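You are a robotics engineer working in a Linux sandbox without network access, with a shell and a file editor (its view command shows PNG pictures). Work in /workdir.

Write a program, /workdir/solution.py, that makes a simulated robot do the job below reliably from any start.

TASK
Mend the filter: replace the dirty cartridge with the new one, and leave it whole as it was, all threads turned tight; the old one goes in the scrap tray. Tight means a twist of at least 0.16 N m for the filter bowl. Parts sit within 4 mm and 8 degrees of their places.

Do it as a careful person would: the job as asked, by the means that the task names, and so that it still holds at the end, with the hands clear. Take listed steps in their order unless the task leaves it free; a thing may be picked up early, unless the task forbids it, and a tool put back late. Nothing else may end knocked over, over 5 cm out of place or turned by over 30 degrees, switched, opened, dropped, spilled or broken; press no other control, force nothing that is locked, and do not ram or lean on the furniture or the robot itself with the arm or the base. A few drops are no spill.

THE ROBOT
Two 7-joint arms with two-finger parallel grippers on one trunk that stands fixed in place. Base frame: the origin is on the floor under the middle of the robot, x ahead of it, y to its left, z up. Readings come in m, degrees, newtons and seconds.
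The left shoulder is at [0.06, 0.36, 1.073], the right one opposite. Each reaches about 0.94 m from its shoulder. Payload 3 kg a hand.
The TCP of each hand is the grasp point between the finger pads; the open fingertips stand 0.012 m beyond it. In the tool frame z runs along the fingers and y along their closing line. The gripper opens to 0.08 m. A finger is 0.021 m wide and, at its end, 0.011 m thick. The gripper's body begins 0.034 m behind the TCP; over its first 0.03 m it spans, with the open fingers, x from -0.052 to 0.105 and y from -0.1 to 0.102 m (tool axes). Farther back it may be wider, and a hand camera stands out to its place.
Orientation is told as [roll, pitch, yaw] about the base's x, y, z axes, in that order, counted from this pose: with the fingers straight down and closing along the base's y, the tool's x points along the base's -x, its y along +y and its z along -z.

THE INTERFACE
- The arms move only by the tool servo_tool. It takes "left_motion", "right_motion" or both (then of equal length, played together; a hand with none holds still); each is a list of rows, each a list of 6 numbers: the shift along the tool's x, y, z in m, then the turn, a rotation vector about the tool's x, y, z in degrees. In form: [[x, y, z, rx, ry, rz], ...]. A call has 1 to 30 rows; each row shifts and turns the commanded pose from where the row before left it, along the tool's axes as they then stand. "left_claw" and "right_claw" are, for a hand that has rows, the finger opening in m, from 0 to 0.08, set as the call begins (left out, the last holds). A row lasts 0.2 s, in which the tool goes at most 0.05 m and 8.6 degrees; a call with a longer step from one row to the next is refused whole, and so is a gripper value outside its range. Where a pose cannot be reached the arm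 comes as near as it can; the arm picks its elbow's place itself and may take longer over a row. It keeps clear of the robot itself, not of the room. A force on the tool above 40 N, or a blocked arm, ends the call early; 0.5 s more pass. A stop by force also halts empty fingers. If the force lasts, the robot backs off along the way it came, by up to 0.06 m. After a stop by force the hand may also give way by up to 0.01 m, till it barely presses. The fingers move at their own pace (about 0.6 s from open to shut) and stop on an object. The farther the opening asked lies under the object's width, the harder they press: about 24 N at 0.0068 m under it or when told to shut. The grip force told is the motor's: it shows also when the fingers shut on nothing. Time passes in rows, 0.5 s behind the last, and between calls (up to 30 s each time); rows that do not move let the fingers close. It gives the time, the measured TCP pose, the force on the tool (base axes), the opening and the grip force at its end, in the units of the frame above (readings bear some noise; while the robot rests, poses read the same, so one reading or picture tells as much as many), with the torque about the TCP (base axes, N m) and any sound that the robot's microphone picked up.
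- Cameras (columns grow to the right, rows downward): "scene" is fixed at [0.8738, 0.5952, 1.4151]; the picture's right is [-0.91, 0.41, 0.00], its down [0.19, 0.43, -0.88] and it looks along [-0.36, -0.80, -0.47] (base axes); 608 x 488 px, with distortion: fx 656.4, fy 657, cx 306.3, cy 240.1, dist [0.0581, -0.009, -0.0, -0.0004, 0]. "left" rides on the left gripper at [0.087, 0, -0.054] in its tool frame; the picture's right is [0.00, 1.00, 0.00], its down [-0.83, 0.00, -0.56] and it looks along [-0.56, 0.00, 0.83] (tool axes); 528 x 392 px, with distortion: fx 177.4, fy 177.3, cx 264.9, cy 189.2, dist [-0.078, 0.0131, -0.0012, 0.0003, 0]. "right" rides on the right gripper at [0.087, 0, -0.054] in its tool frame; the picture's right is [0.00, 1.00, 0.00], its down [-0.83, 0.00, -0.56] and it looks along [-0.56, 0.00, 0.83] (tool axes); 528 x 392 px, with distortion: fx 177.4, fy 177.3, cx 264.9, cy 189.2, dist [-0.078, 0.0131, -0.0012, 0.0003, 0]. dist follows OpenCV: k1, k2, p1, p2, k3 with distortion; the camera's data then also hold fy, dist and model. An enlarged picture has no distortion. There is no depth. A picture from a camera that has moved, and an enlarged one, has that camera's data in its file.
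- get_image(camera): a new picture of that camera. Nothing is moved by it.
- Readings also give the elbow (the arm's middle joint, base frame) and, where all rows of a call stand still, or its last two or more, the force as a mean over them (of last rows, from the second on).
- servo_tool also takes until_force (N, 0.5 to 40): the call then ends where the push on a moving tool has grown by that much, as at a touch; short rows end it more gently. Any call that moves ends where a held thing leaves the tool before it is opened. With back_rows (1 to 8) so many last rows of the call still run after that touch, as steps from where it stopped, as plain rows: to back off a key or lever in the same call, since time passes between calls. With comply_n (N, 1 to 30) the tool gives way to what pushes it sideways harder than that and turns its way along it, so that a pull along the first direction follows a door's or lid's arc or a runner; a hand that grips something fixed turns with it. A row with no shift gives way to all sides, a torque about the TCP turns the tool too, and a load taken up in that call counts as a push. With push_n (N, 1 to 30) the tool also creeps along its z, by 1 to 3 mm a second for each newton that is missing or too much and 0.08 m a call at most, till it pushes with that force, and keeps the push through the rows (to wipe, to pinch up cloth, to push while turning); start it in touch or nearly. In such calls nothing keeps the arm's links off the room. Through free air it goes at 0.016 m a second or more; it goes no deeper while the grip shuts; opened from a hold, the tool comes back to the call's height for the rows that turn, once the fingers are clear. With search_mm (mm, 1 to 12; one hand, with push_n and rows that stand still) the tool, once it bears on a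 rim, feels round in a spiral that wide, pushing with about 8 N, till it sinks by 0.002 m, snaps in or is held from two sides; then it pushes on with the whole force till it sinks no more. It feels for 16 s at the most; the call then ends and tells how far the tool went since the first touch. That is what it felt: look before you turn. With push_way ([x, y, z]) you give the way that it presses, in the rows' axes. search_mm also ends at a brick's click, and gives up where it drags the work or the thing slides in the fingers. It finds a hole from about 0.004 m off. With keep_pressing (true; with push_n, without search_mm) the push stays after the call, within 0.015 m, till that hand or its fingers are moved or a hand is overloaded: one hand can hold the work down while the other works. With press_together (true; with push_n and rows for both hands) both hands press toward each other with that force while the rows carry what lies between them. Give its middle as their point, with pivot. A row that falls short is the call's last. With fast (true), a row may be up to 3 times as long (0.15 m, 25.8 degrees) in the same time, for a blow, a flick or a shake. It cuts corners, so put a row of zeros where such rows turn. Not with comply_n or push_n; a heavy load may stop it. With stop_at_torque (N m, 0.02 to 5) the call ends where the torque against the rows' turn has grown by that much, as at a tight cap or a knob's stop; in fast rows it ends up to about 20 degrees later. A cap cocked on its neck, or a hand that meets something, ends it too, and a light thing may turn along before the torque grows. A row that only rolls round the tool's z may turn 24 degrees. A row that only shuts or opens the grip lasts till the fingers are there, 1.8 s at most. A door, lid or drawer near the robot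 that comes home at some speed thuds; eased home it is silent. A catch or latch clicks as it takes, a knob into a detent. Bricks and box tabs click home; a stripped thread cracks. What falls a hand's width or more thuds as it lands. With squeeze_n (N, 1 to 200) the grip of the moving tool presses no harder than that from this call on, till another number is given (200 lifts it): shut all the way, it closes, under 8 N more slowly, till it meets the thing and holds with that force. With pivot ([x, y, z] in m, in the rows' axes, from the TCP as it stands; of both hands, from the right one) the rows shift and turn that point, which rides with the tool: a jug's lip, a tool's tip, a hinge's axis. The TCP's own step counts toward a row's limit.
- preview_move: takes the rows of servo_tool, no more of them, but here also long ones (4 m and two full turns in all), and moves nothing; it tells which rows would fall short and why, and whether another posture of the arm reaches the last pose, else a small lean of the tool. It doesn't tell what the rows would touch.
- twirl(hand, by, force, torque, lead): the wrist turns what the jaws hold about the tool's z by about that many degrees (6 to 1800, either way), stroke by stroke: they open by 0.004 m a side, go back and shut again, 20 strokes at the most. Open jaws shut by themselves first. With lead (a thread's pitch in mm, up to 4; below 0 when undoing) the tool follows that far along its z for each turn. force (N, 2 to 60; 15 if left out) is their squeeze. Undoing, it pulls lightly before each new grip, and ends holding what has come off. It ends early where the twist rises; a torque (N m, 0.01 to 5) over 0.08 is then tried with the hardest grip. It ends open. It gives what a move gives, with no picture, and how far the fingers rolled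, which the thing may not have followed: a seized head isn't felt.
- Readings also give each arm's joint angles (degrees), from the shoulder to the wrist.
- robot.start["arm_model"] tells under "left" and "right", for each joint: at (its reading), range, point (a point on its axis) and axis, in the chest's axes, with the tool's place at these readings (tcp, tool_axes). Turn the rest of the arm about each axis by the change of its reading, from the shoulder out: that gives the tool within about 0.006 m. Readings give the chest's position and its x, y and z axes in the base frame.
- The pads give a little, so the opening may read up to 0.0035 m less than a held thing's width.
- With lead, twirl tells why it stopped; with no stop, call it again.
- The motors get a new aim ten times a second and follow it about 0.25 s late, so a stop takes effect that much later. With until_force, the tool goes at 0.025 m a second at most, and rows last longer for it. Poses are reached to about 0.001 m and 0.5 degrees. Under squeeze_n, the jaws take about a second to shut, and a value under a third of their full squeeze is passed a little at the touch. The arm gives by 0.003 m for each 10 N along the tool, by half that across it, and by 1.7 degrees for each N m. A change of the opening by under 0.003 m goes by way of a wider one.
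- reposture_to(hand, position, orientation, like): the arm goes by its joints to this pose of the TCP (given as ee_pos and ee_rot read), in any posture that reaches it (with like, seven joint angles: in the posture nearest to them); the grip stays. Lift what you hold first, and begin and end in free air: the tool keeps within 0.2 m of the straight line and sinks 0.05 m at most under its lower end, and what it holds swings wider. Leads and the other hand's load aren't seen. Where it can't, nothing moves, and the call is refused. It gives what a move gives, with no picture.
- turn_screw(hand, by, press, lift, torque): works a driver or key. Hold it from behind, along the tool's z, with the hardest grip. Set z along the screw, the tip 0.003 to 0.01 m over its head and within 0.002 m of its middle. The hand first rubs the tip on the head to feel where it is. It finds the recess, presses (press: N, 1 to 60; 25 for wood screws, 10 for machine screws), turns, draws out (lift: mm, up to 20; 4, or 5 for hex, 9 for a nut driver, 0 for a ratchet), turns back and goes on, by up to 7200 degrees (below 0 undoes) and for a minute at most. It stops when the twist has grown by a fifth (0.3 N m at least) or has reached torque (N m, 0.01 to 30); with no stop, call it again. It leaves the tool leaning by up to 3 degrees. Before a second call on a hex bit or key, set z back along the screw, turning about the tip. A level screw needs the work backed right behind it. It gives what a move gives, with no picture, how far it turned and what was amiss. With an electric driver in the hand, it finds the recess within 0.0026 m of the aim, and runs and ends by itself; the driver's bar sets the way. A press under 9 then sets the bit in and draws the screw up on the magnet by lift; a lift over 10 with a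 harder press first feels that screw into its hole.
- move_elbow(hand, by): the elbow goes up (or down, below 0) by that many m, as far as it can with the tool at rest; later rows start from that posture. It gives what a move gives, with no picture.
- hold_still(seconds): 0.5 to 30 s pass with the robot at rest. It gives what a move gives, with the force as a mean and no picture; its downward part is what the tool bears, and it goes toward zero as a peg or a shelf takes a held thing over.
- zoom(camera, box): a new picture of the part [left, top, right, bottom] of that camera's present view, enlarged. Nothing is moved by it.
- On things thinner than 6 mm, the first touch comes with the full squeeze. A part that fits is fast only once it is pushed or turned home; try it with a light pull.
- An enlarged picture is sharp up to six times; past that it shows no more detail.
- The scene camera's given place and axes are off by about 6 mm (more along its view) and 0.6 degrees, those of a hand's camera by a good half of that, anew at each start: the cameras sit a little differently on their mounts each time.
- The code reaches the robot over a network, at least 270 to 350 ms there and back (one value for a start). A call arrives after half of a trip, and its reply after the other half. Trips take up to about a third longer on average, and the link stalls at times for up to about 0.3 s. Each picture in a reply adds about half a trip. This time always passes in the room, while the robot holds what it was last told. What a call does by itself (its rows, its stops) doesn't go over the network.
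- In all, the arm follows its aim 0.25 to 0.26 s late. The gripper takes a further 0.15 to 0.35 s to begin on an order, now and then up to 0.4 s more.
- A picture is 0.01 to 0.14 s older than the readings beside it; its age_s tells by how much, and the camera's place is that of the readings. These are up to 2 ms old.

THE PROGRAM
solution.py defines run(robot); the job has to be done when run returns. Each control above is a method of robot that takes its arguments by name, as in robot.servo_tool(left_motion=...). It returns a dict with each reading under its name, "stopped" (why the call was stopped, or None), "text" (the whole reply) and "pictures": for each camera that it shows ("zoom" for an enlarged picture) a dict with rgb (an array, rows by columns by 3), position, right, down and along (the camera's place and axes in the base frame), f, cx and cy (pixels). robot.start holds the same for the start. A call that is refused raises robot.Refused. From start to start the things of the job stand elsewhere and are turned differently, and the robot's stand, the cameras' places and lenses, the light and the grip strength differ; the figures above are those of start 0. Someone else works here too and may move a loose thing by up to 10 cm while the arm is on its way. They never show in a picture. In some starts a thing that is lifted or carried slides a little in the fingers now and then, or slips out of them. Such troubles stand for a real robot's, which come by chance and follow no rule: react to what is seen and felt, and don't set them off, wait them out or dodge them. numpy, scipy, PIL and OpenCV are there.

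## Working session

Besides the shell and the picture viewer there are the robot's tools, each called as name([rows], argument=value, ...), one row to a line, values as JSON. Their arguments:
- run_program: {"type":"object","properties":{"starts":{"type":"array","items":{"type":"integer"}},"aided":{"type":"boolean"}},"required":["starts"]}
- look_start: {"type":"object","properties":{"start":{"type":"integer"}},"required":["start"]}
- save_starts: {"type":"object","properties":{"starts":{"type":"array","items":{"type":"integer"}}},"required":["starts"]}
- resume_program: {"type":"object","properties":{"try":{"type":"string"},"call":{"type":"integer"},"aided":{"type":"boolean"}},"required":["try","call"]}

Start 0 reads:
clock: 0.0
left_ee_pos: [0.5594, 0.2451, 1.1093]
left_ee_rot: [0.0, 0.0, 0.0]
left_ft_force: [-0.2, -0.7, 0.3]
left_ft_torque: [0.01, 0.0, 0.03]
left_opening: 0.0801
left_finger_force: 0.0
left_joint angles: [6.4, -7.6, 6.2, 121.6, 0.9, 66.0, 12.2]
left_elbow: [0.0985, 0.346, 1.3984]
right_ee_pos: [0.475, -0.2078, 1.136]
right_ee_rot: [0.0, 0.0, 0.0]
right_ft_force: [-0.1, 0.1, -0.2]
right_ft_torque: [-0.02, -0.02, -0.01]
right_opening: 0.08
right_finger_force: 0.1
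right_joint angles: [12.8, -20.9, 6.5, 130.9, 2.4, 69.9, 18.1]
right_elbow: [0.023, -0.3602, 1.3986]
chest position: [-0.0001, 0.0001, 1.0731]
chest axes: [[1.0, -0.0002, 0.0], [0.0002, 1.0, 0.0], [0.0, 0.0, 1.0]]
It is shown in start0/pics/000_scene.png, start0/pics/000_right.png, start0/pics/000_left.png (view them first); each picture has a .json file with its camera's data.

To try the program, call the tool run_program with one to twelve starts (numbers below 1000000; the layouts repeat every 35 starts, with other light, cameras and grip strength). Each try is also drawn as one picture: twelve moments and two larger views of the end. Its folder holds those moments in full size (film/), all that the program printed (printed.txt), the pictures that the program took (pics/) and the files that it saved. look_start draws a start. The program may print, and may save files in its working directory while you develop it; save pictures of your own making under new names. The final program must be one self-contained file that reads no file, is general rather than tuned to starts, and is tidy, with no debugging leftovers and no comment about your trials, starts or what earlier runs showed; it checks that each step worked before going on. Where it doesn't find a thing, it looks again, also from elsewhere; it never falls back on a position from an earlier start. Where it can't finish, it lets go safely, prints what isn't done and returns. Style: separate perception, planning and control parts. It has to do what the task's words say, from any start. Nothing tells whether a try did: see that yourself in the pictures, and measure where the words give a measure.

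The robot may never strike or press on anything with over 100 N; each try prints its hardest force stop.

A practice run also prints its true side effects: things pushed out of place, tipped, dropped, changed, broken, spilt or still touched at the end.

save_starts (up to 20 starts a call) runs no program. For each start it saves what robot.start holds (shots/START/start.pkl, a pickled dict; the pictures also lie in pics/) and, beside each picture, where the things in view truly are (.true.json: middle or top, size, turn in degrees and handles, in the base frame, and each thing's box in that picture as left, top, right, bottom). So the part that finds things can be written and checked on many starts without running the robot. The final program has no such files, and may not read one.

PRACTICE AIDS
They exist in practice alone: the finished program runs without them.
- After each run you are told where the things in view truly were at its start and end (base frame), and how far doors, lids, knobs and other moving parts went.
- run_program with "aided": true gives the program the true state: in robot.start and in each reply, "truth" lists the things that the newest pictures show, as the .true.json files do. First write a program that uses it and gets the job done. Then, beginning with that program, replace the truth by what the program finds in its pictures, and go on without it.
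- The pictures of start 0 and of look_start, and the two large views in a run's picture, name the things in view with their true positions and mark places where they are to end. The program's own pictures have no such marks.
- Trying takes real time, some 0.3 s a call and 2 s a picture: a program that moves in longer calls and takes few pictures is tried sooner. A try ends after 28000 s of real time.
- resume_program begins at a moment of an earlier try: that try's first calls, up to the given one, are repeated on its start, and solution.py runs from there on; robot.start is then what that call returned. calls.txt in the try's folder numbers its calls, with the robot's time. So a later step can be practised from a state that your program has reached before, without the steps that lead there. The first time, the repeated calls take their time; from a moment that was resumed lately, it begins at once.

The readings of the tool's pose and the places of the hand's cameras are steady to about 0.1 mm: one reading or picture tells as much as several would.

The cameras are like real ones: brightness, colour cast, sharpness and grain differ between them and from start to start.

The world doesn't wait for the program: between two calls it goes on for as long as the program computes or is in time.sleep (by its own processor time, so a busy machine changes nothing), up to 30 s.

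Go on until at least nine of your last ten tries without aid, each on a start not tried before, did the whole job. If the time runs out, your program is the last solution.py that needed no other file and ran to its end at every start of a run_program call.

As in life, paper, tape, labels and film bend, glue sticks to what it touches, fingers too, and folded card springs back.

```bash
cd /workdir; ls -laR . | head -50; cat start0/pics/*.json
```

```text
.:
total 16
drwxr-xr-x  4 agent agent 4096 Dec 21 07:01 .
drwxr-xr-x 22 root  root  4096 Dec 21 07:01 ..
drwxr-xr-x  2 agent agent 4096 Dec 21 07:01 pics
drwxr-xr-x  3 agent agent 4096 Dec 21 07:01 start0

./pics:
total 8
drwxr-xr-x 2 agent agent 4096 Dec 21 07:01 .
drwxr-xr-x 4 agent agent 4096 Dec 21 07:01 ..

./start0:
total 12
drwxr-xr-x 3 agent agent 4096 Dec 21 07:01 .
drwxr-xr-x 4 agent agent 4096 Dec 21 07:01 ..
drwxr-xr-x 2 agent agent 4096 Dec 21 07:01 pics

./start0/pics:
total 896
drwxr-xr-x 2 agent agent   4096 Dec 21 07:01 .
drwxr-xr-x 3 agent agent   4096 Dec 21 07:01 ..
-rw-r--r-- 1 agent agent    275 Jan  1  1970 000_left.json
-rw-r--r-- 1 agent agent 247331 Jan  1  1970 000_left.png
-rw-r--r-- 1 agent agent    276 Jan  1  1970 000_right.json
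-rw-r--r-- 1 agent agent 250922 Jan  1  1970 000_right.png
-rw-r--r-- 1 agent agent    272 Jan  1  1970 000_scene.json
-rw-r--r-- 1 agent agent 393172 Jan  1  1970 000_scene.png
{"position": [0.4723, 0.2449, 1.1632], "right": [0.0016, 1.0, -0.0015], "down": [0.8268, -0.0004, 0.5624], "along": [0.5624, -0.0022, -0.8268], "f": 177.4, "cx": 264.9, "cy": 189.2, "fy": 177.3, "dist": [-0.078, 0.0131, -0.0012, 0.0003, 0], "model": "radial", "age_s": 0.026}{"position": [0.3884, -0.2084, 1.1892], "right": [0.0016, 1.0, -0.0015], "down": [0.8267, -0.0005, 0.5626], "along": [0.5626, -0.0021, -0.8267], "f": 177.4, "cx": 264.9, "cy": 189.2, "fy": 177.3, "dist": [-0.078, 0.0131, -0.0012, 0.0003, 0], "model": "radial", "age_s": 0.054}{"position": [0.8738, 0.5952, 1.4151], "right": [-0.9114, 0.4115, 0.0], "down": [0.1938, 0.4292, -0.8822], "along": [-0.363, -0.804, -0.4709], "f": 656.4, "cx": 306.3, "cy": 240.1, "fy": 657.0, "dist": [0.0581, -0.009, -0.0, -0.0004, 0], "model": "radial", "age_s": 0.037}
```

View /workdir/start0/pics/000_scene.png

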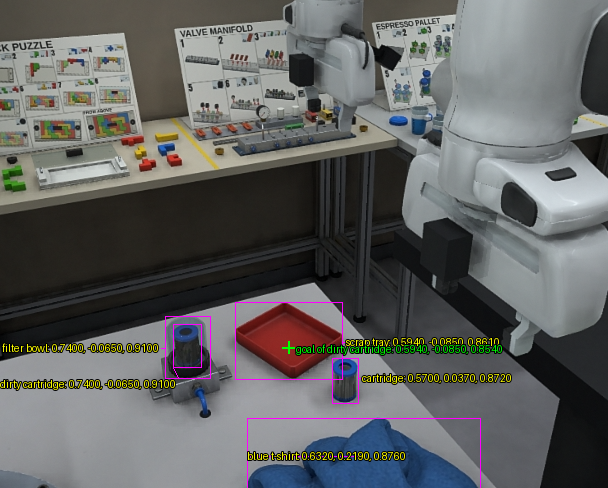

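View /workdir/start0/pics/000_left.png

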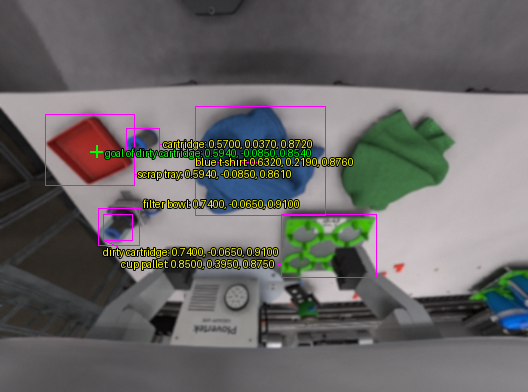

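View /workdir/start0/pics/000_right.png

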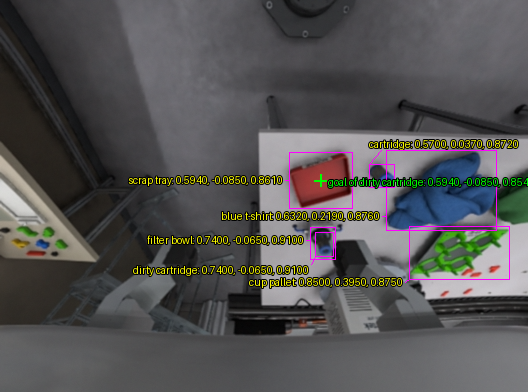

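save_starts(starts=[0,1,2,3,4,5,6,7,8,9,10,11,12,13,14,15,16,17,18,19])

```text
shots/0: start.pkl, pics/000_scene.true.json, pics/000_right.true.json, pics/000_left.true.json
shots/1: start.pkl, pics/000_scene.true.json, pics/000_right.true.json, pics/000_left.true.json
shots/2: start.pkl, pics/000_scene.true.json, pics/000_right.true.json, pics/000_left.true.json
shots/3: start.pkl, pics/000_scene.true.json, pics/000_right.true.json, pics/000_left.true.json
shots/4: start.pkl, pics/000_scene.true.json, pics/000_right.true.json, pics/000_left.true.json
shots/5: start.pkl, pics/000_scene.true.json, pics/000_right.true.json, pics/000_left.true.json
shots/6: start.pkl, pics/000_scene.true.json, pics/000_right.true.json, pics/000_left.true.json
shots/7: start.pkl, pics/000_scene.true.json, pics/000_right.true.json, pics/000_left.true.json
shots/8: start.pkl, pics/000_scene.true.json, pics/000_right.true.json, pics/000_left.true.json
shots/9: start.pkl, pics/000_scene.true.json, pics/000_right.true.json, pics/000_left.true.json
shots/10: start.pkl, pics/000_scene.true.json, pics/000_right.true.json, pics/000_left.true.json
shots/11: start.pkl, pics/000_scene.true.json, pics/000_right.true.json, pics/000_left.true.json
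shots/12: start.pkl, pics/000_scene.true.json, pics/000_right.true.json, pics/000_left.true.json
shots/13: start.pkl, pics/000_scene.true.json, pics/000_right.true.json, pics/000_left.true.json
shots/14: start.pkl, pics/000_scene.true.json, pics/000_right.true.json, pics/000_left.true.json
shots/15: start.pkl, pics/000_scene.true.json, pics/000_right.true.json, pics/000_left.true.json
shots/16: start.pkl, pics/000_scene.true.json, pics/000_right.true.json, pics/000_left.true.json
shots/17: start.pkl, pics/000_scene.true.json, pics/000_right.true.json, pics/000_left.true.json
shots/18: start.pkl, pics/000_scene.true.json, pics/000_right.true.json, pics/000_left.true.json
shots/19: start.pkl, pics/000_scene.true.json, pics/000_right.true.json, pics/000_left.true.json
```

```bash
cd /workdir; ls -R shots | head -40; cat shots/0/pics/*scene.true.json; nproc; python3 -c "import cv2, scipy, numpy, sys; print(cv2.__version__, scipy.__version__, numpy.__version__, sys.version)"; pip list 2>/dev/null
```

```text
shots:
0
1
10
11
12
13
14
15
16
17
18
19
2
3
4
5
6
7
8
9

shots/0:
pics
start.pkl

shots/0/pics:
000_left.json
000_left.png
000_left.true.json
000_right.json
000_right.png
000_right.true.json
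000_scene.json
000_scene.png
000_scene.true.json

shots/1:
pics
start.pkl
{"time_s": 0.0, "things": [{"name": "cartridge", "centre": [0.57, 0.037, 0.872], "size": [0.031, 0.029, 0.044], "yaw": 19.0, "tilt": 0, "foot_top_z": [0.85, 0.894], "box": [332, 358, 358, 403]}, {"name": "filter bowl", "centre": [0.74, -0.065, 0.91], "size": [0.053, 0.053, 0.06], "yaw": -90.0, "tilt": 0, "foot_top_z": [0.88, 0.94], "box": [165, 316, 210, 378]}, {"name": "dirty cartridge", "centre": [0.74, -0.065, 0.91], "size": [0.031, 0.029, 0.044], "yaw": -90.0, "tilt": 0, "foot_top_z": [0.888, 0.932], "box": [173, 324, 201, 367]}, {"name": "scrap", "top": [0.594, -0.085, 0.854], "size": [0.114, 0.094], "yaw": -70.0}, {"name": "blue t-shirt", "centre": [0.632, 0.219, 0.876], "corners": [[0.733, 0.128, 0.858], [0.666, 0.329, 0.858], [0.521, 0.254, 0.855], [0.57, 0.14, 0.881]], "top_z": 0.923, "box": [247, 418, 480, 492]}, {"name": "scrap tray", "centre": [0.594, -0.085, 0.861], "size": [0.12, 0.1, 0.022], "yaw": -70.0, "tilt": 0, "foot_top_z": [0.85, 0.872], "box": [235, 302, 342, 379]}, {"name": "cup pallet", "centre": [0.85, 0.395, 0.875], "size": [0.203, 0.213, 0.051], "yaw": -90.0, "tilt": 0, "foot_top_z": [0.85, 0.901]}]}2
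4.12.0 1.16.1 2.3.5 3.13.15 (main, Aug  5 2026, 12:25:43) [GCC 15.3.0]
```

save_starts(starts=[20,21,22,23,24,25,26,27,28,29,30,31,32,33,34,35,36,37,38,39])

```text
shots/20: start.pkl, pics/000_scene.true.json, pics/000_right.true.json, pics/000_left.true.json
shots/21: start.pkl, pics/000_scene.true.json, pics/000_right.true.json, pics/000_left.true.json
shots/22: start.pkl, pics/000_scene.true.json, pics/000_right.true.json, pics/000_left.true.json
shots/23: start.pkl, pics/000_scene.true.json, pics/000_right.true.json, pics/000_left.true.json
shots/24: start.pkl, pics/000_scene.true.json, pics/000_right.true.json, pics/000_left.true.json
shots/25: start.pkl, pics/000_scene.true.json, pics/000_right.true.json, pics/000_left.true.json
shots/26: start.pkl, pics/000_scene.true.json, pics/000_right.true.json, pics/000_left.true.json
shots/27: start.pkl, pics/000_scene.true.json, pics/000_right.true.json, pics/000_left.true.json
shots/28: start.pkl, pics/000_scene.true.json, pics/000_right.true.json, pics/000_left.true.json
shots/29: start.pkl, pics/000_scene.true.json, pics/000_right.true.json, pics/000_left.true.json
shots/30: start.pkl, pics/000_scene.true.json, pics/000_right.true.json, pics/000_left.true.json
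shots/31: start.pkl, pics/000_scene.true.json, pics/000_right.true.json, pics/000_left.true.json
shots/32: start.pkl, pics/000_scene.true.json, pics/000_right.true.json, pics/000_left.true.json
shots/33: start.pkl, pics/000_scene.true.json, pics/000_right.true.json, pics/000_left.true.json
shots/34: start.pkl, pics/000_scene.true.json, pics/000_right.true.json, pics/000_left.true.json
shots/35: start.pkl, pics/000_scene.true.json, pics/000_right.true.json, pics/000_left.true.json
shots/36: start.pkl, pics/000_scene.true.json, pics/000_right.true.json, pics/000_left.true.json
shots/37: start.pkl, pics/000_scene.true.json, pics/000_right.true.json, pics/000_left.true.json
shots/38: start.pkl, pics/000_scene.true.json, pics/000_right.true.json, pics/000_left.true.json
shots/39: start.pkl, pics/000_scene.true.json, pics/000_right.true.json, pics/000_left.true.json
```

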